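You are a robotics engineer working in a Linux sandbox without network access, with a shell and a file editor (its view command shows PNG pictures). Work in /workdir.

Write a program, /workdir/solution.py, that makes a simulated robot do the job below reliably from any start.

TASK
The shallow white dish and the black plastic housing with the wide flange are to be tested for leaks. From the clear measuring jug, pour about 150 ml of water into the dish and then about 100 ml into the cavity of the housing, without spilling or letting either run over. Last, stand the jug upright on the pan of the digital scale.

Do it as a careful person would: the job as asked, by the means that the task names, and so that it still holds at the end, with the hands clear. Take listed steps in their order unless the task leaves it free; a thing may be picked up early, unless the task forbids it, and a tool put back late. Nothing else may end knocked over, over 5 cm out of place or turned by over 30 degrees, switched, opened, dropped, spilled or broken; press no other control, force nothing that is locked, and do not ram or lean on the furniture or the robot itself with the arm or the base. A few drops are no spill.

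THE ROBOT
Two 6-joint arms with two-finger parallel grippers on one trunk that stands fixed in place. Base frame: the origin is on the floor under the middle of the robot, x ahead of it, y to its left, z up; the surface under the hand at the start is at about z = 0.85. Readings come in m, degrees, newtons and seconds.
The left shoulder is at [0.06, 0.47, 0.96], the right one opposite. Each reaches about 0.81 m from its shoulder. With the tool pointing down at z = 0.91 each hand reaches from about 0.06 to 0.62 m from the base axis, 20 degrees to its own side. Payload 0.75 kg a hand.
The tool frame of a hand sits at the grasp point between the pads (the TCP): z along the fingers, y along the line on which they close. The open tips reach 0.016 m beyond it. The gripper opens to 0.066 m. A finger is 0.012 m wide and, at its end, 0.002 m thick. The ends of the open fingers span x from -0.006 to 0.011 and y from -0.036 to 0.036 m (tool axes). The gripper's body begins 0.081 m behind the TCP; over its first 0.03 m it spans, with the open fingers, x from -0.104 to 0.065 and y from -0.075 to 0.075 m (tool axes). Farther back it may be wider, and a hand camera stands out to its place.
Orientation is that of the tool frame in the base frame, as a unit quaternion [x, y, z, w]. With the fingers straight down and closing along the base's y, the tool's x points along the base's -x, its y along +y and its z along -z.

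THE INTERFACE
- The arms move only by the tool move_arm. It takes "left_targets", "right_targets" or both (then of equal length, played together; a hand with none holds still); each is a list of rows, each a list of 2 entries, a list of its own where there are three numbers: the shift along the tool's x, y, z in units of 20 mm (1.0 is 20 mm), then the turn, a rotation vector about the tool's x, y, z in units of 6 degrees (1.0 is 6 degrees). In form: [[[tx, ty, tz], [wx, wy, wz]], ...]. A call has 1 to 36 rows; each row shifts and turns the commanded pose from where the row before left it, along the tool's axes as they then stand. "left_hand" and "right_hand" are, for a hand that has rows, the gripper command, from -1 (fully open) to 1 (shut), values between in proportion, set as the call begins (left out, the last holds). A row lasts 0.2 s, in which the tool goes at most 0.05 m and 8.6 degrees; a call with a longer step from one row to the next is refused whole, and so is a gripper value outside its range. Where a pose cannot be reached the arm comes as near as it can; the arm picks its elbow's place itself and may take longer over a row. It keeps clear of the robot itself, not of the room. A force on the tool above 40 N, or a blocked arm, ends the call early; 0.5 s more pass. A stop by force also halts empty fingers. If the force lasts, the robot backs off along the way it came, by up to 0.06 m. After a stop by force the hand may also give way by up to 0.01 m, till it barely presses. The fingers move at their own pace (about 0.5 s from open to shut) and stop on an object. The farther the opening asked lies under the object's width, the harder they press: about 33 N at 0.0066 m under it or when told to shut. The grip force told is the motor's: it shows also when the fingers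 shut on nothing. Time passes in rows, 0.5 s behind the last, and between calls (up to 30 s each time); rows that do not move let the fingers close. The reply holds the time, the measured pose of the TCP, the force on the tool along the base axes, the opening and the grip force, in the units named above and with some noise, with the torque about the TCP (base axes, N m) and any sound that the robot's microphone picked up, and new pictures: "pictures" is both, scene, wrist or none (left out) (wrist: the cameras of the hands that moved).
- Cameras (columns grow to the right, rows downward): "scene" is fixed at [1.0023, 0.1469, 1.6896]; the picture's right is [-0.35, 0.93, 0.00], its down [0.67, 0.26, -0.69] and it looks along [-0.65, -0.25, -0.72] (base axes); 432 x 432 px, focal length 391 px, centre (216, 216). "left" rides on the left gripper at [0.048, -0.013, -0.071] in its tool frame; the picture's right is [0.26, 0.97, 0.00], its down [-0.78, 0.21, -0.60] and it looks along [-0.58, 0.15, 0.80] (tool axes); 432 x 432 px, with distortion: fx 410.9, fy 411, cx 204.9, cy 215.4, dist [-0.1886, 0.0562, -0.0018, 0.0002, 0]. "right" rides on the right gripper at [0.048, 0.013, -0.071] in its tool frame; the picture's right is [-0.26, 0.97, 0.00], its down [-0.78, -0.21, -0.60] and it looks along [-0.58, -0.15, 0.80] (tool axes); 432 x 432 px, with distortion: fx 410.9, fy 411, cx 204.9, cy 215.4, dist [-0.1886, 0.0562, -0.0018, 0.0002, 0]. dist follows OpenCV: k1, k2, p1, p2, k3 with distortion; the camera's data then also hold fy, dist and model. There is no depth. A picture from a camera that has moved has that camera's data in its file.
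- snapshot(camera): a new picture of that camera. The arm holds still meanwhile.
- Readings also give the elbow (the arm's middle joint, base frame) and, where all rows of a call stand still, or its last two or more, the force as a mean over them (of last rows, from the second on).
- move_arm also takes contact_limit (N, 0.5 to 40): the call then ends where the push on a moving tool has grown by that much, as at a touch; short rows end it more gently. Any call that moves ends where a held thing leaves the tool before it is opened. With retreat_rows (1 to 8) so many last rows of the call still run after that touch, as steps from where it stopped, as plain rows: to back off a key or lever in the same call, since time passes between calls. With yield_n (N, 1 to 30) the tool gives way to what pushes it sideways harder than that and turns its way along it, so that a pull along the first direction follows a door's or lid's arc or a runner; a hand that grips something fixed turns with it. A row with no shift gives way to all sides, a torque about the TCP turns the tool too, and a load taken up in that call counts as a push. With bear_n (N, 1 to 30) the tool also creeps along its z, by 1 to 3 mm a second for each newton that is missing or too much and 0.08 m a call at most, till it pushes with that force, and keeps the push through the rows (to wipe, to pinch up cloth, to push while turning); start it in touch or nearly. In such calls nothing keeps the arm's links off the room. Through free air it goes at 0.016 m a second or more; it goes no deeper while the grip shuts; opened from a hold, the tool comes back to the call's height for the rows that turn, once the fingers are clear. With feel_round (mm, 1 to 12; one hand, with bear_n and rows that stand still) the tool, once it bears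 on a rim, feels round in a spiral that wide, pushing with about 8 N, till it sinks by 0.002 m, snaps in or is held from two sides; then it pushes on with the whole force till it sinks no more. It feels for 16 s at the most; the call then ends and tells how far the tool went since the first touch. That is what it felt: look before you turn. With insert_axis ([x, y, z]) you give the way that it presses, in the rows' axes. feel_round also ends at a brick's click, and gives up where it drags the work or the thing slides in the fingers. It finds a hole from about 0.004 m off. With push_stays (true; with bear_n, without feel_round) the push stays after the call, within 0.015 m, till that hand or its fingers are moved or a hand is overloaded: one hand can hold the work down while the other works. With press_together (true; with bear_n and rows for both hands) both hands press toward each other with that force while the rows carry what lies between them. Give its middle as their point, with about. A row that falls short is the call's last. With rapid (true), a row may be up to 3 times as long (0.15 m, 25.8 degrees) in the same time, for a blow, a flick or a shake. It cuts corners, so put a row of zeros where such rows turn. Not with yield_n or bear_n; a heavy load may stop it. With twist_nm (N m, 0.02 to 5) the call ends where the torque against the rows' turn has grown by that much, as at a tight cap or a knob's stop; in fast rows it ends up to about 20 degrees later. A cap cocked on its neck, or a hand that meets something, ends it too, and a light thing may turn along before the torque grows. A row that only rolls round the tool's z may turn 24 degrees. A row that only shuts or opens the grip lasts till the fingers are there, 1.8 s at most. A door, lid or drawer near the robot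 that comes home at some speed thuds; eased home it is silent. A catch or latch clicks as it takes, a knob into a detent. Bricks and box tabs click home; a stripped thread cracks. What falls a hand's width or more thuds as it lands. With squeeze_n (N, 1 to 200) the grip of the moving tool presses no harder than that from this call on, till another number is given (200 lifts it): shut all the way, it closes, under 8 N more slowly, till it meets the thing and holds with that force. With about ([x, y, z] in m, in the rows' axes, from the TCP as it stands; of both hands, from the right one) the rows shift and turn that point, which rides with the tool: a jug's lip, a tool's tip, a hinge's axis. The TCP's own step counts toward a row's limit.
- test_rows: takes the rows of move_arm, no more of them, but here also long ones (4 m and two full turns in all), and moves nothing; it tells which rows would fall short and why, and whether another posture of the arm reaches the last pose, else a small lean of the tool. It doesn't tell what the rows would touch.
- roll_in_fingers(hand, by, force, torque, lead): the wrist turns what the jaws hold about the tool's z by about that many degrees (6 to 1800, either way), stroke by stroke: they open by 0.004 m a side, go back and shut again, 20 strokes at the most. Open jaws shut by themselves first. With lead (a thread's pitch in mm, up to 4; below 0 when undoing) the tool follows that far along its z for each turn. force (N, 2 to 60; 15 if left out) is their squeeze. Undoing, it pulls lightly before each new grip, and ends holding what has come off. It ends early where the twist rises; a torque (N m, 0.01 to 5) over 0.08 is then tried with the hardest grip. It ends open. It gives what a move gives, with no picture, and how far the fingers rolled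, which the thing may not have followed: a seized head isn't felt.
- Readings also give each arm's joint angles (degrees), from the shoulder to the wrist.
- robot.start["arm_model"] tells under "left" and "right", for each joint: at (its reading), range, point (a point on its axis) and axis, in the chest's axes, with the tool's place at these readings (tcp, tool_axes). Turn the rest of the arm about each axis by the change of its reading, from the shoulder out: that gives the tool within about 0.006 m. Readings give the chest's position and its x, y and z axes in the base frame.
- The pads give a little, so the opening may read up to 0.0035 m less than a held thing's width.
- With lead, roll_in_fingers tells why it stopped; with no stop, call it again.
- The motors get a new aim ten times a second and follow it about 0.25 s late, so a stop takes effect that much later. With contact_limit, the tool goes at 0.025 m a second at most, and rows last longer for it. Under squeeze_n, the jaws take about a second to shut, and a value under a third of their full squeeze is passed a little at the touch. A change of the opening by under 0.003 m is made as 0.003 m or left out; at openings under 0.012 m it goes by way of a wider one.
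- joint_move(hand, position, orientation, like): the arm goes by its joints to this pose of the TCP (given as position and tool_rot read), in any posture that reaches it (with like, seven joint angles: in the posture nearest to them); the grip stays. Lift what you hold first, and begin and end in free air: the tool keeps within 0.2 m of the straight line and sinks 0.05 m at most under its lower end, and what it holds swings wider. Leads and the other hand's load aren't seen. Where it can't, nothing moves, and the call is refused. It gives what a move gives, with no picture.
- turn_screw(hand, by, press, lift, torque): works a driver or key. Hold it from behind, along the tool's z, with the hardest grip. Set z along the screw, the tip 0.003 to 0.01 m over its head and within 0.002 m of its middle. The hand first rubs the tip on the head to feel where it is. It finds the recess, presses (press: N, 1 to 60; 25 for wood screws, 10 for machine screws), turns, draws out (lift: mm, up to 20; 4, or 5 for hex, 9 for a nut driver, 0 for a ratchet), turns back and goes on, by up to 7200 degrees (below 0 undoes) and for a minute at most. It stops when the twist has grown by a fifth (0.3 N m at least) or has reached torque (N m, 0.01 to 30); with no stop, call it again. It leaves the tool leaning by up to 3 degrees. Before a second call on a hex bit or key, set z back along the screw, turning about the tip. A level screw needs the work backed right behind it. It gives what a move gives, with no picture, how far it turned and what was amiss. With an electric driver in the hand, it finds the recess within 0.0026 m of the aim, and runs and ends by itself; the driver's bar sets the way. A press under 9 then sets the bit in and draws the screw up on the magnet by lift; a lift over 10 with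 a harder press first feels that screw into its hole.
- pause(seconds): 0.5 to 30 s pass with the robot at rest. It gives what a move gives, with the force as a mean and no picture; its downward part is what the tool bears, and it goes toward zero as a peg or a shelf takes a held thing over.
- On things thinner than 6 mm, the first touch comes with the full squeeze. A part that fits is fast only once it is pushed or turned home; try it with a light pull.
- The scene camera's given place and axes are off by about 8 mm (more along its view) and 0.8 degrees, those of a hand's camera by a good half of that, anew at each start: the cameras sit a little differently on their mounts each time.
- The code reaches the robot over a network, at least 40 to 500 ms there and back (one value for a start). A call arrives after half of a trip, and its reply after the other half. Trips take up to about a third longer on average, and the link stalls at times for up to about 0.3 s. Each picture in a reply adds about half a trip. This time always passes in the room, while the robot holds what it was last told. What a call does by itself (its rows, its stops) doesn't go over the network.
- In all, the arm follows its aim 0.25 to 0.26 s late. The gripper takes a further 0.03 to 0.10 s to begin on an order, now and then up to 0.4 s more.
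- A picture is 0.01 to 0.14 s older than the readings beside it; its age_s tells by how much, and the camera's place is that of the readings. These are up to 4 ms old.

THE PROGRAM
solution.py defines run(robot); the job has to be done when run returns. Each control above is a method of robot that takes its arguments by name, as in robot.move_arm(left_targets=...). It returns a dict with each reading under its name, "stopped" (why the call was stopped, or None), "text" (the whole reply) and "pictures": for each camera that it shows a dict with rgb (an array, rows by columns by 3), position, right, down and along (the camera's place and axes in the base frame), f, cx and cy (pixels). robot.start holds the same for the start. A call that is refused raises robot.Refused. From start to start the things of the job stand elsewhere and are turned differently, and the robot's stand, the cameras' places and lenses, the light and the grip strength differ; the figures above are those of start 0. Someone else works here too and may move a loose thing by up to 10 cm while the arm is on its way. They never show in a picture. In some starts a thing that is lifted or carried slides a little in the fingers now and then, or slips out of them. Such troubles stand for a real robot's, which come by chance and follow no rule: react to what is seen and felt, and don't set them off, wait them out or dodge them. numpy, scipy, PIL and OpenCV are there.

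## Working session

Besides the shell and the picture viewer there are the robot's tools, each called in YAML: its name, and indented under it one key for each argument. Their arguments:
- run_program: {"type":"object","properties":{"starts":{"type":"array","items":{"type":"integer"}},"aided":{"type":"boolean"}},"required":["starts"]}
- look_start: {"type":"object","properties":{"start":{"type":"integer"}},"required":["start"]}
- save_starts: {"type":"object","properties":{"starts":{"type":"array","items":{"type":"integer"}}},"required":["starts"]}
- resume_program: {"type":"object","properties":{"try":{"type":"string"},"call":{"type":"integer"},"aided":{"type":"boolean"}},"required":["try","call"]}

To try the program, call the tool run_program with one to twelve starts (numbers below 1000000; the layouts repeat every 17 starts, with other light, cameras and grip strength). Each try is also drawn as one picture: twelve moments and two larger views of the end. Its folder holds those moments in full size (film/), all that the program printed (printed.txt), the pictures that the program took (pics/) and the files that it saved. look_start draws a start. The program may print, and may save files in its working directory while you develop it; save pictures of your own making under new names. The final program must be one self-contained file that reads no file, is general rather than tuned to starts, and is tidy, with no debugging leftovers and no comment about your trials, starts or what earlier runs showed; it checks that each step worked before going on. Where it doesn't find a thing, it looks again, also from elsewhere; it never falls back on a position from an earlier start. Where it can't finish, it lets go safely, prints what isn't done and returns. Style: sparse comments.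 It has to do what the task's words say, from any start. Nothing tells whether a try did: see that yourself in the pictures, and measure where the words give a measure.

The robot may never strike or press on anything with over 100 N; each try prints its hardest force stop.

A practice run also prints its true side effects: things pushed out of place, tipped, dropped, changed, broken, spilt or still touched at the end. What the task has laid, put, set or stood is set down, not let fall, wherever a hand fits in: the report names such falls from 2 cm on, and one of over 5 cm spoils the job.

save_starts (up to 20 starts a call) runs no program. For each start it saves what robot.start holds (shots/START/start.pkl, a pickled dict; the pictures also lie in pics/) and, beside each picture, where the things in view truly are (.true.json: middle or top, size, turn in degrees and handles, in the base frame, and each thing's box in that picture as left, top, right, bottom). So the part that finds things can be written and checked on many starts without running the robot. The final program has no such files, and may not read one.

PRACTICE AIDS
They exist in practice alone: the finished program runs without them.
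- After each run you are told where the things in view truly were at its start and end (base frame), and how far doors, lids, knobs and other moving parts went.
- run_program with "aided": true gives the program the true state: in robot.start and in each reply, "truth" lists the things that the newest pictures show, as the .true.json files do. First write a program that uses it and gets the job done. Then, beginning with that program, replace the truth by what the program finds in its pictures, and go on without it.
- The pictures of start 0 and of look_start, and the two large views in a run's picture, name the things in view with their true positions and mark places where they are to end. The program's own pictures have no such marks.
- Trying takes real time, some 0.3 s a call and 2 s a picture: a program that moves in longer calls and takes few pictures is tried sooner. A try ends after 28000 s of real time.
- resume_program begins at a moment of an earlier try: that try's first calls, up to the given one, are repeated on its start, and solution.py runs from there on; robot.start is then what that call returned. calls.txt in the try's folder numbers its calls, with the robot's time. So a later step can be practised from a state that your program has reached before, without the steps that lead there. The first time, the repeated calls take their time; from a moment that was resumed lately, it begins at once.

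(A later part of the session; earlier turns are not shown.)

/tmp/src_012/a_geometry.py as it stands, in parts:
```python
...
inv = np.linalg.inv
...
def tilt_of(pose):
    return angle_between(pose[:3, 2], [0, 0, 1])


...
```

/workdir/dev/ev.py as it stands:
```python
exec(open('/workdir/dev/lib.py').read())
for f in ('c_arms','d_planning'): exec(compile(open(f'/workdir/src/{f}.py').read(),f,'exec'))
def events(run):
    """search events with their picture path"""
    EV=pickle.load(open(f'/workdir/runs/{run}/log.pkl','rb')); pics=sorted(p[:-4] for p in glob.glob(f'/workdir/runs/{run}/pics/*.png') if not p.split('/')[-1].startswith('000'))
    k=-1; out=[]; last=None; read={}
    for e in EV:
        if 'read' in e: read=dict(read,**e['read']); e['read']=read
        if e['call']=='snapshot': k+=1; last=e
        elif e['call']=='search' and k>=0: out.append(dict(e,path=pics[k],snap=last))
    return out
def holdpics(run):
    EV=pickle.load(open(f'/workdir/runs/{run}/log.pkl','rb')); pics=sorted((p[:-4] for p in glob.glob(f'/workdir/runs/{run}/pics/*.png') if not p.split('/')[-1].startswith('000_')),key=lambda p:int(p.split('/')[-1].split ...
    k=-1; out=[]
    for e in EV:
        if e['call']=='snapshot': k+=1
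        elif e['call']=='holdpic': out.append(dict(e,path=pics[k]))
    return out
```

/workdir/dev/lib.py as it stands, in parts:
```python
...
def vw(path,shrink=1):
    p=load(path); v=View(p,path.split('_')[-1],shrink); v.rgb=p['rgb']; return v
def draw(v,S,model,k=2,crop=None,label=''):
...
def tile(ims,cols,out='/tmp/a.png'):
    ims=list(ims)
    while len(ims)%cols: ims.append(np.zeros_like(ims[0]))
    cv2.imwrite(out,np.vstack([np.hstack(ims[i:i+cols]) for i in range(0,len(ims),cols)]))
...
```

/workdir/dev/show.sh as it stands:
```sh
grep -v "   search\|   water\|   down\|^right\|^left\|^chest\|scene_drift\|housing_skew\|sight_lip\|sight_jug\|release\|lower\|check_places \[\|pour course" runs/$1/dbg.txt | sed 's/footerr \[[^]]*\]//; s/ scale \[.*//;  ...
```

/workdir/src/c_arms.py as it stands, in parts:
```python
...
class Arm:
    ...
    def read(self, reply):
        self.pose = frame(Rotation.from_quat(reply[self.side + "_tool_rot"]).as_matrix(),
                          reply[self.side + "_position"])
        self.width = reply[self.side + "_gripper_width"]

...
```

```bash
cd /workdir && sh dev/show.sh 014_start29 | grep "measure\|TOP\|FAIL" | sed 's/liperr \[[^]]*\]//' | head -50; echo; tail -42 runs/014_start20/dbg.txt | grep -v "   down\|   water" | cut -c1-150 | head -30
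```

```text
 22 46.7 measure V=334.3 rt 1.7 w 0.0038 tt 1  grip [ 2.4 4.3 -0. ] [-1.8 -0.3 -5.1]
 31 68.8 TOP rt 60.9 w 0.0027 tt 58  mouth [26.4 0.8] lipz 108
 41 89.5 measure V=323.9 rt 1.2 w 0.0027 tt 2  grip [-1.2 1.6 7.3] [-2.1 1.8 -3.3]
 51 112.7 TOP rt 66.2 w 0.0027 tt 65  mouth [27.6 -3.3] lipz 94
 61 133.1 measure V=196.8 rt 1.2 w 0.0027 tt 1  grip [-1.7 1.6 7.2] [-2.1 1.6 -3.3]
 71 153.3 TOP rt 67.7 w 0.0027 tt 65  mouth [29.4 -5.1] lipz 86
 81 173.4 measure V=189.8 rt 3.1 w 0.0027 tt 2  grip [-1.2 0.2 17.1] [-4.9 2.4 -3.5]
114 241.6 measure V=188.3 rt 2.6 w 0.0027 tt 1  grip [ 2.1 -3.2 0. ] [ 0.7 -1.4 3.9]
139 296.9 TOP rt 67.5 w 0.0027 tt 64  mouth [11.1 -0.8] lipz 120
149 320.7 measure V=185.7 rt 3.1 w 0.0027 tt 4  grip [ 2.1 -0.2 1.1] [3.1 0.8 3.2]
174 374.8 TOP rt 72.1 w 0.0024 tt 69  mouth [ 9. -1.1] lipz 116
184 399.2 measure V=138.7 rt 12.4 w 0.0024 tt 13  grip [ 1.6 0.7 26.1] [13.7 7.6 2.2]
218 462.4 measure V=140.3 rt 1.7 w 0.0024 tt 1  grip [ 3. -3.1 7.1] [ 1. -1.1 3.7]
236 503.4 TOP rt 69.9 w 0.0024 tt 63  mouth [11.6 -4. ] lipz 120
246 528.0 measure V=138.0 rt 8.4 w 0.0024 tt 9  grip [ 4.1 0.1 23.9] [8. 3.9 3.1]
278 587.4 measure V=140.4 rt 1.8 w 0.0024 tt 1  grip [ 2.7 -2. 4.9] [ 0.9 -1. 3.5]
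295 626.1 TOP rt 69.0 w 0.0024 tt 67  mouth [ 7.5 -4.9] lipz 125
305 650.0 measure V=139.9 rt 4.2 w 0.0024 tt 4  grip [ 1.7 -0.2 9. ] [4.4 1. 2.9]
324 692.0 TOP rt 71.0 w 0.0024 tt 67  mouth [ 8.5 -2.7] lipz 125
334 716.2 measure V=139.2 rt 4.4 w 0.0024 tt 5  grip [ 2.3 -0.5 17.8] [8.3 3.6 2.8]
368 779.9 measure V=138.6 rt 1.8 w 0.0024 tt 1  grip [ 2.3 -1.9 10.9] [ 1.5 -0.8 3.4]
387 819.2 TOP rt 72.4 w 0.0024 tt 68  mouth [10.7 -8. ] lipz 126
397 841.6 measure V=135.8 rt 8.0 w 0.0024 tt 8  grip [ 2. -0.6 13. ] [8. 4.4 3.2]
414 882.3 TOP rt 70.8 w 0.0024 tt 68  mouth [ 5.9 -7.1] lipz 120
424 906.6 measure V=138.7 rt 8.8 w 0.0024 tt 9  grip [ 2.6 0.7 27.9] [15.7 8.8 2. ]
457 968.8 measure V=138.4 rt 1.7 w 0.0024 tt 1  grip [ 2.8 -2.8 9.9] [ 1.3 -1. 3.6]
474 1008.9 TOP rt 70.6 w 0.0024 tt 66  mouth [8. 0.4] lipz 119
484 1033.1 measure V=138.3 rt 7.1 w 0.0024 tt 7  grip [ 3.1 -0.3 26.2] [7. 3. 2.6]
517 1095.4 measure V=138.9 rt 1.4 w 0.0024 tt 1  grip [ 2.8 -2.5 8. ] [ 1.1 -1. 3.5]
534 1135.2 TOP rt 70.6 w 0.0024 tt 64  mouth [ 4.9 -1.5] lipz 124
544 1159.7 measure V=138.9 rt 11.1 w 0.0024 tt 11  grip [ 2.4 0.9 31.1] [10.3 5.2 3. ]
577 1222.5 measure V=138.1 rt 1.6 w 0.0024 tt 1  grip [ 2. -2.1 8.9] [ 1.3 -1.1 3.4]
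594 1262.3 TOP rt 68.8 w 0.0024 tt 66  mouth [ 9.9 -2.3] lipz 121
604 1287.2 measure V=142.2 rt 4.2 w 0.0024 tt 5  grip [ 2.8 0.2 10.2] [4.4 1.3 3.3]
621 1327.4 TOP rt 70.6 w 0.0024 tt 66  mouth [8.8 5.9] lipz 120
631 1351.7 measure V=136.6 rt 3.7 w 0.0024 tt 4  grip [ 3.3 -1.1 17.7] [7.8 3.3 3. ]
648 1389.7 TOP rt 72.3 w 0.0024 tt 68  mouth [10.9 0.9] lipz 118
658 1411.8 measure V=134.1 rt 5.4 w 0.0024 tt 6  grip [ 2.7 -0.1 19. ] [11.9 7.2 2.5]
692 1475.8 measure V=137.5 rt 1.9 w 0.0024 tt 1  grip [ 3. -1. 11.] [ 1.2 -0.7 3.4]
709 1515.0 TOP rt 72.3 w 0.0024 tt 69  mouth [10.5 -4.8] lipz 117
719 1539.5 measure V=129.0 rt 5.0 w 0.0024 tt 5  grip [ 2.3 -0.6 25.9] [5.9 2. 3.4]
753 1603.0 measure V=126.4 rt 1.6 w 0.0024 tt 1  grip [ 2. -2.1 9.2] [ 1. -1.2 3.2]
771 1641.0 TOP rt 73.2 w 0.0024 tt 69  mouth [ 6.8 -0.3] lipz 125
781 1663.0 measure V=126.5 rt 3.0 w 0.0024 tt 4  grip [ 2.2 -1.7 10.8] [3.4 0.4 3.3]

461 944.7 lower foot 0.6 read tilt 1.7 w 0.0037 | true tilt 0 rot [-0.4  1.6 11. ] liperr [  8.4 -15.2   1.4] footerr [-2.3 -7.3 -0.7]
463 949.1 release [2.2 7.5]
465 952.6 check_places [ 1.2 -3. ] 
466 952.6    search scene jug q [0.54, 0.2] off [-25.6 -12.2   6.3] rot [-0.1  0.  11.3]
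466 952.6 scene_drift None
468 959.1    search right jug q [0.74, 0.65] off [ 80.2 -68.1   7.2] rot [  2.8   0.7 117.7]
468 959.1 find ('jug', array([ 90.2, -62.9]))
468 959.1 on_pan False
469 959.1 find ('scale', array([ 1.1, -3. ]))
471 967.4    search right jug q [0.71, 0.64] off [ 45.3 -22.6 -41.1] rot [  1.5  -0.5 -81.2]
471 967.4 sight_jug (True, array([137.8, -87. ]), 'z 830.2')
471 967.4 pick ('right', 35, 0)  scale [ 1.1 -3. ] dish [ 5.7 -0.7] housing [-0.1  2.1] jug [137.8 -87. ]
473 973.2    search right jug q [0.5, 0.41] off [ 13.8 -34.8  44.4] rot [  -5.2    8.6 -102.1]
475 976.7    search right jug q [0.38, 0.28] off [ 20.8  79.7 -17.7] rot [   7.2   -3.8 -131.5]
475 976.7 sight_jug (False, array([137.8, -87. ]), 'z 830.2')
477 981.7    search right jug q [0.61, 0.57] off [-24.6  52.1  35.4] rot [  3.6  -1.7 148. ]
479 989.7    search right jug q [0.72, 0.72] off [-130.1  103.7   37.5] rot [ 3.9 -0.2 39.5]
479 989.7 find ('jug', array([11.1,  5.4]))
479 989.7 pick ('right', 35, 12)  scale [ 1.1 -3. ] dish [ 5.7 -0.7] housing [-0.1  2.1] jug [11.1  5.4]
481 997.6    search right jug q [0.46, 0.44] off [-1.2 12.9 29.8] rot [  5.1   1.7 -60.4]
483 1001.2    search right jug q [0.6, 0.51] off [-13.   -6.6  41.5] rot [ 1.   0.1 -3. ]
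483 1001.2 sight_jug (False, array([11.1,  5.4]), 'z 830.2')
485 1006.8    search right jug q [0.93, 0.75] off [-10.4  -5.   43.3] rot [ 1.2  1.8 39.1]
485 1006.8 find ('jug', array([ 6.2, -1.1]))
485 1006.8 pick ('right', -35, 0)  scale [ 1.1 -3. ] dish [ 5.7 -0.7] housing [-0.1  2.1] jug [ 6.2 -1.1]
487 1014.8    search right jug q [0.47, 0.45] off [-18.8  39.8  16.6] rot [ 5.2 -5.7 -3.3]
489 1018.5    search right jug q [0.56, 0.55] off [-6.5  2.3 38.6] rot [  2.3   0.9 -27.1]
489 1018.5 sight_jug (False, array([ 6.2, -1.1]), 'z 830.2')
491 1023.9    search right jug q [0.94, 0.77] off [-5.2  1.4 43.2] rot [ 1.3  1.8 39. ]
491 1023.9 find ('jug', array([ 6.7, -1.4]))
```

```bash
cd /workdir && cat > /tmp/h2.py <<'EOF'
exec(open('/workdir/dev/ev.py').read())
ims=[]; seen=set()
for s in (20,22,23,24,25,26,28,29,31,33):
    H=holdpics('014_start%d'%s)
    for i,e in enumerate(H):
        if e['by']=='pour' and e['hold'] not in seen:
            seen.add(e['hold']); k=i-1
            while H[k]['by']!='carry' or tilt_of(H[k]['pose']@inv(H[k]['grip']))>20: k-=1
            for x in (H[k],e):
                v=vw(x['path']); ims.append(draw(v,None,None,1,label='%d: %d %s %s'%(s,x['n'],x['by'],x['hold'])))
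print(len(ims)); tile(ims[:16],4)
EOF
python3 /tmp/h2.py
```

```text
16
```

View /tmp/a.png

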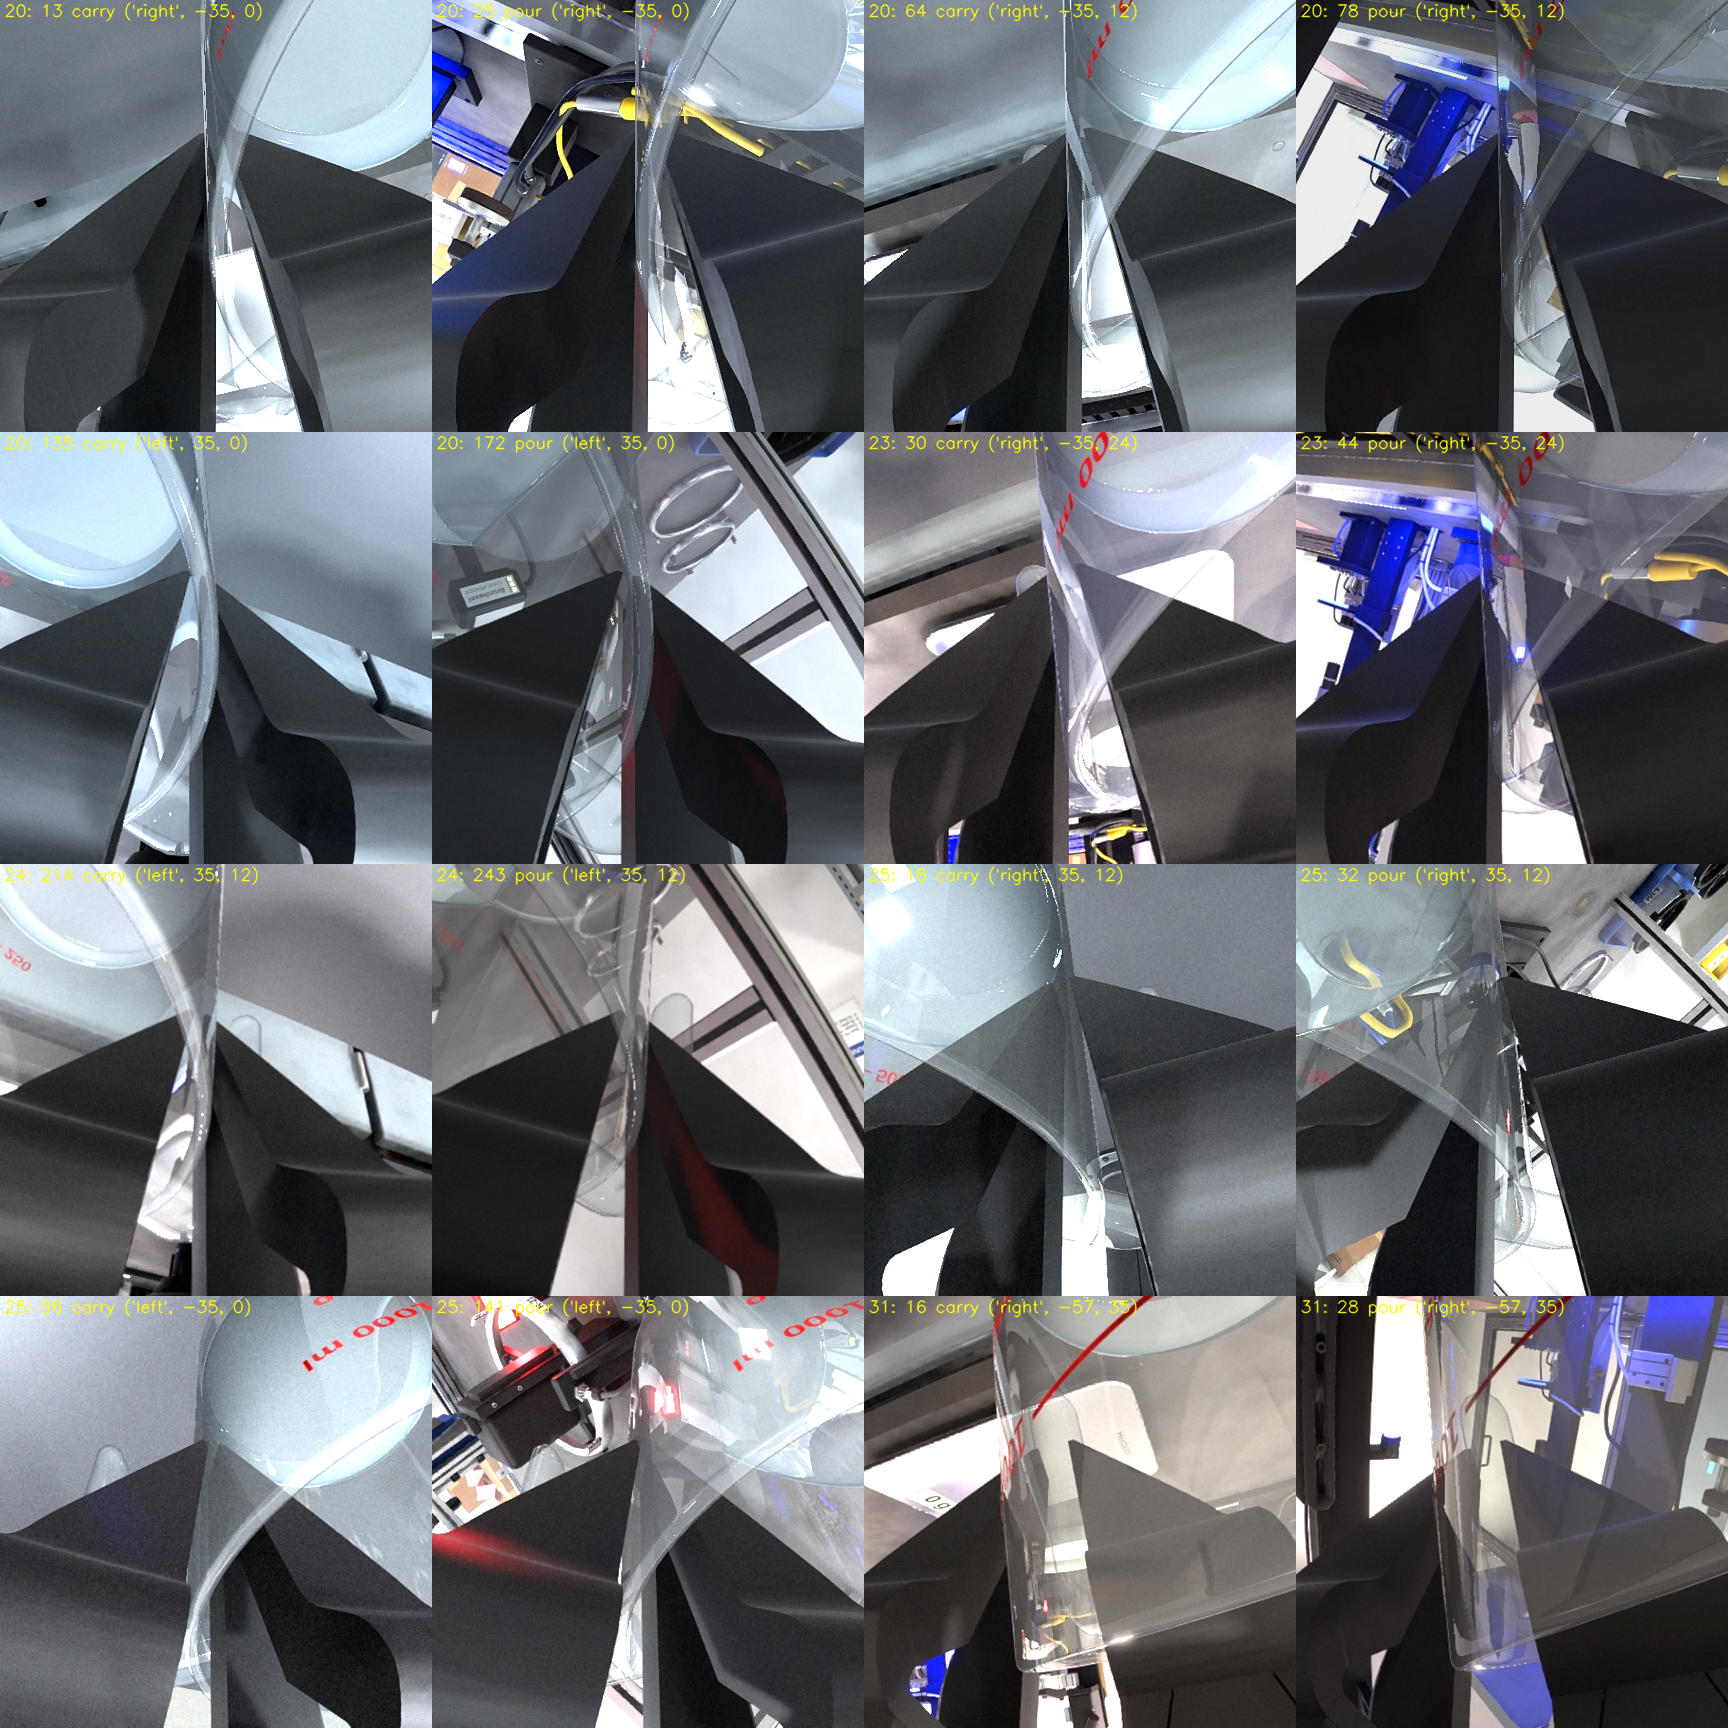

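```bash
cd /workdir; wc -l src/*.py dev/*; cat src/a_geometry.py src/c_arms.py
```

```text
   112 src/a_geometry.py
   187 src/b2_things.py
   217 src/b_vision.py
   102 src/c_arms.py
   204 src/d_planning.py
   646 src/e_job.py
    46 dev/aid.py
    14 dev/allposts.py
    86 dev/base.py
     2 dev/build.sh
     2 dev/calj.pkl
    59 dev/calj.py
     1 dev/calj2.pkl
    68 dev/calj2.py
    35 dev/cam.py
     1 dev/dry.sh
    23 dev/e1.py
    24 dev/e2.py
    33 dev/e3.py
    25 dev/e4.py
    25 dev/e5.py
    81 dev/e6.py
    18 dev/ev.py
    75 dev/fake.py
    34 dev/joint.py
    21 dev/lcd.py
    33 dev/lib.py
     9 dev/lipv.py
   106 dev/log.py
    13 dev/mont.py
    22 dev/pairs.py
     1 dev/show.sh
     5 dev/sub.py
    27 dev/tilted.py
    34 dev/weigh.py
  2391 total
"""Pour 150 ml into the dish and 100 ml into the housing, then stand the jug on the scale."""
from dataclasses import dataclass
from itertools import combinations

import cv2
import numpy as np
from scipy.ndimage import gaussian_filter1d, map_coordinates
from scipy.spatial.transform import Rotation

inv = np.linalg.inv
norm = np.linalg.norm

TABLE = 0.85


# ---------------------------------------------------------------- geometry

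def turn(vector):
    return Rotation.from_rotvec(np.asarray(vector, float)).as_matrix()


def turn_of(rotation):
    return Rotation.from_matrix(rotation).as_rotvec()


def about_axis(axis, degrees):
    c, s = np.cos(np.radians(degrees)), np.sin(np.radians(degrees))
    i, j = (axis + 1) % 3, (axis + 2) % 3
    rotation = np.zeros(np.shape(degrees) + (3, 3))
    rotation[..., axis, axis] = 1
    rotation[..., i, i], rotation[..., i, j], rotation[..., j, i], rotation[..., j, j] = c, -s, s, c
    return rotation


def rot_x(degrees):
    return about_axis(0, degrees)


def rot_y(degrees):
    return about_axis(1, degrees)


def rot_z(degrees):
    return about_axis(2, degrees)


def frame(rotation=np.eye(3), origin=(0, 0, 0)):
    pose = np.zeros(np.broadcast_shapes(np.shape(rotation)[:-2], np.shape(origin)[:-1]) + (4, 4))
    pose[..., :3, :3], pose[..., :3, 3], pose[..., 3, 3] = rotation, origin, 1
    return pose


def apply(pose, points):
    origin = pose[..., :3, 3] if np.ndim(points) == 1 else pose[..., None, :3, 3]
    return np.asarray(points) @ np.swapaxes(pose[..., :3, :3], -1, -2) + origin


def shifted(pose, shift):
    return frame(pose[..., :3, :3], pose[..., :3, 3] + shift)


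def unit(vectors):
    vectors = np.asarray(vectors, float)
    return vectors / np.maximum(norm(vectors, axis=-1, keepdims=True), 1e-12)


def wrap(degrees):
    return (degrees + 180) % 360 - 180


def heading(vector):
    return np.degrees(np.arctan2(vector[1], vector[0]))


def toward(degrees):
    return rot_z(degrees)[..., 0]


def angle_between(a, b):
    return np.degrees(np.arccos(np.clip(unit(a) @ unit(b), -1, 1)))


def distance(a, b):
    """Shift (m) and turn (degrees) between two poses."""
    return norm(a[:3, 3] - b[:3, 3]), np.degrees(norm(turn_of(a[:3, :3].T @ b[:3, :3])))


def blend(a, b, share):
    share = np.asarray(share)[..., None]
    rotation = a[:3, :3] @ turn(share * turn_of(a[:3, :3].T @ b[:3, :3]))
    return frame(rotation, a[:3, 3] + share * (b[:3, 3] - a[:3, 3]))


def mean_pose(poses):
    poses = np.array(poses)
    return frame(Rotation.from_matrix(poses[:, :3, :3]).mean().as_matrix(), poses[:, :3, 3].mean(0))


def tilt_of(pose):
    return angle_between(pose[:3, 2], [0, 0, 1])


def camera_axes(right, down, along):
    u, _, vt = np.linalg.svd(np.array([right, down, along], float).T)
    return u @ vt


def circle(radius, z, count=64):
    angle = np.linspace(0, 2 * np.pi, count, endpoint=False)
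    return np.c_[radius * np.cos(angle), radius * np.sin(angle), z + 0 * angle]




# ---------------------------------------------------------------- arms

SHOULDER = {"left": np.array([0.06, 0.47, 0.96]), "right": np.array([0.06, -0.47, 0.96])}
UPPER_ARM, FOREARM, HAND, ELBOW_BEND = 0.3059, 0.3, 0.2, 11.31
LOWEST = np.array([-175, -104, 2, -175, 0, -175.0])
HIGHEST = np.array([175, 70, 178, 175, 126, 175.0])
DOWN = np.diag([-1.0, 1, -1])
CAMERA = {
    side: frame(camera_axes([0.256 * s, 0.967, 0], [-0.776, 0.206 * s, -0.596], [-0.576, 0.153 * s, 0.803]),
                [0.048, -0.013 * s, -0.071])
    for side, s in (("left", 1), ("right", -1))}


class Failure(Exception):
    """A step could not be done."""


class Setback(Failure):
    """A step went wrong in a way that a fresh attempt may mend."""


def joints(side, poses):
    """Joint angles for tool poses, the six angles being NaN out of reach."""
    wrist = poses[..., :3, 3] - HAND * poses[..., :3, 2] - SHOULDER[side]
    out, far = norm(wrist[..., :2], axis=-1), norm(wrist, axis=-1)
    with np.errstate(invalid="ignore"):
        lift = np.arccos((UPPER_ARM ** 2 + far ** 2 - FOREARM ** 2) / (2 * UPPER_ARM * far))
        bend = np.arccos((far ** 2 - UPPER_ARM ** 2 - FOREARM ** 2) / (2 * UPPER_ARM * FOREARM))
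    swing = np.degrees(np.arctan2(wrist[..., 1], wrist[..., 0]))
    upper, bend = np.degrees(np.arctan2(out, wrist[..., 2]) - lift), np.degrees(bend)
    rest = np.swapaxes(rot_z(swing) @ rot_y(upper + bend), -1, -2) @ poses[..., :3, :3]
    hand = np.degrees([np.arctan2(rest[..., 1, 2], rest[..., 0, 2]), np.arccos(np.clip(rest[..., 2, 2], -1, 1)),
                       np.arctan2(rest[..., 2, 1], -rest[..., 2, 0])])
    return np.stack([swing, upper - ELBOW_BEND, bend + ELBOW_BEND, *hand], -1)


def links(side, q):
    """Elbow, wrist and tool pose for joint angles."""
    swing = rot_z(q[..., 0])
    forearm = swing @ rot_y(q[..., 1] + q[..., 2])
    elbow = SHOULDER[side] + UPPER_ARM * (swing @ rot_y(q[..., 1] + ELBOW_BEND))[..., 2]
    wrist = elbow + FOREARM * forearm[..., 2]
    rotation = forearm @ rot_z(q[..., 3]) @ rot_y(q[..., 4]) @ rot_z(q[..., 5])
    return elbow, wrist, frame(rotation, wrist + HAND * rotation[..., 2])


def leeway(q, loaded):
    """Degrees left before a joint's end, a straight wrist, or an elbow so stretched that friction reads as force."""
    room = np.minimum(q - LOWEST - [0, 0, 42 if loaded else 33, 0, 10, 0], HIGHEST - q)
    return np.nan_to_num(room.min(-1), nan=-99)


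def eased(a, b, speed, turning):
    """Poses from a to b, a row apart, that start and end gently."""
    shift, angle = distance(a, b)
    count = int(np.ceil(1.5 * max(shift / speed, angle / turning, 1e-6)))
    share = np.arange(1, count + 1) / count
    return blend(a, b, share * share * (3 - 2 * share))


class Arm:
    def __init__(self, robot, side):
        self.robot, self.side = robot, side
        self.read(robot.start)
        self.aim = self.pose.copy()

    def read(self, reply):
        self.pose = frame(Rotation.from_quat(reply[self.side + "_tool_rot"]).as_matrix(),
                          reply[self.side + "_position"])
        self.width = reply[self.side + "_gripper_width"]

    def follow(self, poses, **options):
        """Command the poses, one row each."""
        poses = list(poses)
        while poses:
            rows = []
            for pose in poses[:36]:
                step = inv(self.aim) @ pose
                rows.append([(step[:3, 3] / 0.02).tolist(), (np.degrees(turn_of(step[:3, :3])) / 6).tolist()])
                self.aim = pose
            poses = poses[36:]
            reply = self.robot.move_arm(**{self.side + "_targets": rows}, **options)
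            self.read(reply)
            if reply["stopped"] or "out of reach" in reply["text"]:
                self.aim = self.pose.copy()
                raise Setback(f"the {self.side} arm was stopped ({reply['stopped'] or 'out of reach'})")

    def line(self, goal, speed=0.02, turning=5.0, **options):
        self.follow(eased(self.aim, goal, speed, turning), **options)

    def settle(self, goal, within=0.0015, degrees=0.6, tries=3):
        """Lead the soft joints until the readings agree with the goal."""
        for _ in range(tries):
            shift, angle = distance(self.pose, goal)
            if shift < within and angle < degrees:
                break
            self.line(self.aim @ inv(self.pose) @ goal, 0.008, 2.0)

    def grip(self, opening):
        self.follow([self.aim] * 4, **{self.side + "_hand": 1 - opening / 0.033})
```

```bash
cd /workdir; cat src/d_planning.py
```

```text
# ---------------------------------------------------------------- planning

JUG_HULL = np.vstack([circle(0.051, 0, 8), circle(0.055, 0.05, 8), circle(0.058, 0.1, 8),
                      circle(0.06, 0.144, 8), [LIP, [0, 0, 0], [0.1, 0, 0.03], [0.1, 0, 0.13]]])
# Balls (x, y, z, radius) that cover a hand, in tool axes.
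HAND_HULL = np.array([[x, y * side, z, r] for side in (1, -1) for x, y, z, r in (
    (0, 0.026, 0.008, 0.008), (0, 0.035, -0.04, 0.016), (0.04, 0.03, -0.1, 0.026),
    (0, 0.055, -0.1, 0.022), (-0.078, 0.02, -0.1, 0.028))] + [[0, 0, -0.15, 0.045]])
LINK_RADII = np.r_[HAND_HULL[:, 3], 0.045, 0.04, 0.04, 0.04, 0.05, 0.05]
PLATE = 0.833
DISPLACED = 0.1
# Boxes (low corner, high corner): the robot's base plate, the bench and the rig at its back.
FURNITURE = np.array([[[-1, -1, 0], [0.21, 1, PLATE]], [[0.22, -1, 0], [2, 1, TABLE]],
                      [[-0.14, -0.04, 0], [-0.06, 0.04, 2]], [[0.6, -0.04, 0], [2, 1, 0.98]],
                      [[0.745, -1, 0], [2, 1, 0.95]], [[0.585, -0.7, 0], [0.75, -0.45, 2]],
                      [[0.64, -0.7, 1.14], [0.8, -0.25, 2]]])


def arm_hull(side, q):
    elbow, wrist, tool = links(side, q)
    rest = [wrist + share * (elbow - wrist) for share in (0, 0.25, 0.5, 0.75, 1)]
    rest.append((elbow + SHOULDER[side]) / 2)
    return np.concatenate([apply(tool, HAND_HULL[:, :3]), np.stack(rest, -2)], -2)


class Room:
    """What an arm must keep clear of: furniture, drums (x, y, radius, top) and balls."""

    def __init__(self, side, drums, balls):
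        self.side, self.drums, self.balls = side, drums, balls

    def gap(self, points, radii, wider):
        x, y, z = np.moveaxis(points.astype(np.float32), -1, 0)
        gaps = []
        for cx, cy, radius, top in self.drums:
            aside = np.hypot(x - cx, y - cy) - radius
            gaps.append(np.maximum(np.minimum(aside, np.maximum(aside - wider, radii + 0.015)), z - top))
        for low, high in FURNITURE:
            beyond = [np.maximum(a - v, v - b) for v, a, b in zip((x, y, z), low, high)]
            gaps.append(np.maximum(np.maximum(beyond[0], beyond[1]), beyond[2]))
        gaps += [np.sqrt((x - cx) ** 2 + (y - cy) ** 2 + (z - cz) ** 2) - radius - 0.02
                 for cx, cy, cz, radius in self.balls]
        return (np.min(gaps, 0) - radii).min(-1)

    def safety(self, q, jug=None, wider=0.0):
        """1 with room to spare, under 0 where a posture is barred. Drums may have moved by wider."""
        gap = self.gap(arm_hull(self.side, np.nan_to_num(q)), LINK_RADII, wider)
        if jug is not None:
            gap = np.minimum(gap, self.gap(apply(jug, JUG_HULL), 0.0, wider))
        return np.minimum(np.minimum(leeway(q, jug is not None) / 15, gap / 0.03), 1)

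    def safety_along(self, tools, jug=None, wider=0.0):
        """The same for runs of tool poses, which must not make a joint jump."""
        q = joints(self.side, tools)
        jumps = np.nan_to_num(np.abs(np.diff(q, axis=-2, prepend=q[..., :1, :]))).max(-1)
        return np.minimum(self.safety(q, jug, wider), (60 - jumps) / 15)


def bezier(corners, share):
    s = share[:, None]
    return np.hstack([(1 - s) ** 3, 3 * s * (1 - s) ** 2, 3 * s * s * (1 - s), s ** 3]) @ corners


def route(start, goals, spread, safety):
    """Corners of a smooth, safe and short curve from start to one of the goals, or None."""
    random, share = np.random.default_rng(0), np.linspace(0, 1, 31)
    best, lowest = None, np.inf
    for goal in goals:
        straight = centre = np.linspace(start, goal, 4)
        for width in (0, 1.0, 0.7, 0.4):
            corners = np.repeat(centre[None], 80 if width else 1, 0)
            corners[1:, 1:3] += random.normal(size=corners[1:, 1:3].shape) * spread * width
            safe = safety(bezier(corners, share))
            lack = np.minimum(safe[0, [0, -1]] - 0.25, 0)
            floor = 0.15 + np.minimum(lack[0] * (1 - share / 0.4), lack[1] * (1 - (1 - share) / 0.4)).clip(None, 0)
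            detour = norm((corners - straight) / spread, axis=(1, 2))
            cost = np.mean((1 - safe) ** 2, 1) + 0.02 * detour + 5 * np.maximum(floor - safe, 0).max(1)
            index = np.argmin(cost)
            centre = corners[index]
            total = cost[index] + 0.03 * norm((goal - start) / spread)
            if np.all(safe[index] > floor) and total < lowest:
                best, lowest = centre, total
            if np.mean((1 - safe[index]) ** 2) < 0.03 and np.all(safe[index] > floor):
                break
    return best


def paced(poses_at, speed, turning):
    """Poses along a curve, a row apart, that start and end gently."""
    share = np.linspace(0, 1, 101)
    poses = poses_at(share)
    steps = inv(poses[:-1]) @ poses[1:]
    rows = np.maximum(norm(steps[:, :3, 3], axis=1) / speed,
                      np.degrees(norm(turn_of(steps[:, :3, :3]), axis=1)) / turning)
    rows = np.r_[0, np.cumsum(rows + 1e-6)]
    count = int(rows[-1]) + 4
    ramp = np.minimum(np.minimum(np.arange(1, count + 1), np.arange(count, 0, -1)), 4)
    return poses_at(np.interp(np.cumsum(ramp) / ramp.sum() * rows[-1], rows, share))


def jug_at(state):
    """Jug poses from x and y of the rim's middle, the foot's lowest z, yaw, roll and tilt."""
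    x, y, low, yaw, roll, tilt = np.moveaxis(state, -1, 0)
    rotation = rot_z(yaw) @ rot_x(roll) @ rot_y(-tilt)
    top = rotation @ RIM
    dip = 0.051 * norm(rotation[..., 2, :2], axis=-1)
    return frame(rotation, np.stack([x - top[..., 0], y - top[..., 1], low + dip], -1))


def state_of(jug):
    yaw, roll, pitch = Rotation.from_matrix(jug[:3, :3]).as_euler("ZXY", degrees=True)
    return np.r_[apply(jug, RIM)[:2], jug[2, 3] - 0.051 * norm(jug[2, :2]), yaw, roll, -pitch]


def rim_grip(around, lean):
    """The tool in the jug's axes as it pinches the wall beside the handle, leaning toward the spout."""
    side = np.sign(around)
    rotation = rot_z(around) @ rot_y(4.3) @ rot_x(-side * lean) @ rot_z(-90 * side) @ DOWN
    middle = rot_z(around) @ [0.0568, 0, 0.123]
    return frame(rotation, middle + (0.022 / np.cos(np.radians(lean)) - 0.016) * rotation[:, 2])


def aimed(side, eye, target, roll):
    """Tool poses that put the hand's camera at eye, looking at target."""
    along = unit(target - eye)
    down = unit([0, 0, 1] - along * along[..., 2:])
    axes = np.stack([np.cross(down, along), down, along], -1)
    return frame(axes @ rot_z(roll), eye) @ inv(CAMERA[side])


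def unhidden(eyes, points, centres, radii):
    """Whether each point shows to an eye past the balls."""
    rays, balls = points - eyes[..., None, :], centres - eyes[..., None, :]
    dots, lengths = rays @ np.swapaxes(balls, -1, -2), np.sum(rays ** 2, -1)[..., None]
    share = np.clip(dots / lengths, 0, 1)
    return np.all(np.sum(balls ** 2, -1)[..., None, :] + share * (share * lengths - 2 * dots) > radii ** 2, -1)


def in_sight(lens, tools, points, balls=np.zeros((0, 4))):
    """For each tool pose, the share of the points that its camera sees past the fingers and the balls."""
    cameras = tools @ CAMERA[lens.camera]
    row, col, _ = lens.pixels(lens.project(apply(inv(cameras), points)))
    shown = np.clip(cv2.distanceTransform(lens.free, cv2.DIST_L2, 3)[row, col] / 35, 0, 1)
    return np.mean(shown * unhidden(cameras[:, :3, 3], points, balls[:, :3], balls[:, 3]), 1)


def lip_shows(eyes, jugs, hulls):
    """From 0 to 1, how well the lip shows past the arm that holds the jug and past the jug's own wall."""
    ahead = np.sum(unit(eyes - apply(jugs, LIP)) * jugs[..., :3, 2], -1)
    return unhidden(eyes, apply(jugs, NEAR_LIP), hulls, LINK_RADII + 0.015).mean(-1) * np.clip(0.5 + 2.5 * ahead, 0, 1)


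def levelled(fit):
    """The fitted pose, turned about the hand till the thing stands upright."""
    if fit.view.camera == "scene":
        eye, middle = fit.view.pose[:3, 3], fit.pose[:3, 3]
        return frame(rot_z(heading(fit.pose[:3, 0])), eye + (middle - eye) * (eye[2] - TABLE) / (eye - middle)[2])
    hand = (fit.view.pose @ inv(CAMERA[fit.view.camera]))[:3, 3]
    return frame(turn(np.cross(fit.pose[:3, 2], [0, 0, 1])), hand) @ shifted(fit.pose, -hand)


def plumb(fit):
    """The fitted jug, turned till its water lies level."""
    normal = fit.pose[:3, :3] @ unit([-fit.shape[1], -fit.shape[2], 1])
    return frame(turn(np.cross(normal, [0, 0, 1])) @ fit.pose[:3, :3], fit.pose[:3, 3])


# ---------------------------------------------------------------- pouring

# Millilitres that stay in the jug at a tilt, in degrees.
TILTS = np.array([45, 50, 55.5, 58.5, 61.5, 64.5, 67.5, 70.5, 73.5, 76.5, 79.5, 82.5])
KEPT = np.array([632, 523, 397, 330, 267, 208, 156, 110, 70, 38, 14, 2])


def tilt_for(volume):
    return np.interp(-volume, -KEPT, TILTS)


@dataclass
class Vessel:
    """A thing to pour into: the lip stays lead short of its mouth, the jug's wall clear above its top."""
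    kind: Kind
    amount: float
    lead: float
    overhang: float
    clear: float
    leeway: float
    headroom: float
    pace: float

    def poses(self, place, course, tilts, toward_arm=np.zeros(3)):
        tilts = np.asarray(tilts, float)
        sin, cos = np.sin(np.radians(tilts)), np.cos(np.radians(tilts))
        dip = np.maximum(LIP[2] * cos - 0.02 * sin, 0.01) * np.minimum(self.overhang / (LIP[2] * sin), 1)
        lip = (place[:3, 3] - self.lead * toward(course) + self.leeway * toward_arm
               + np.multiply.outer(self.kind.top + self.clear + dip, [0, 0, 1]))
        rotation = rot_z(course + 180) @ rot_y(-tilts)
        return frame(rotation, lip - rotation @ LIP)


VESSELS = (Vessel(DISH, 150, 0.01, 0.2, 0.028, 0.015, 0.0, 0.4),
           Vessel(HOUSING, 100, 0.012, 0.075, 0.012, 0.0, 0.03, 0.25))
```

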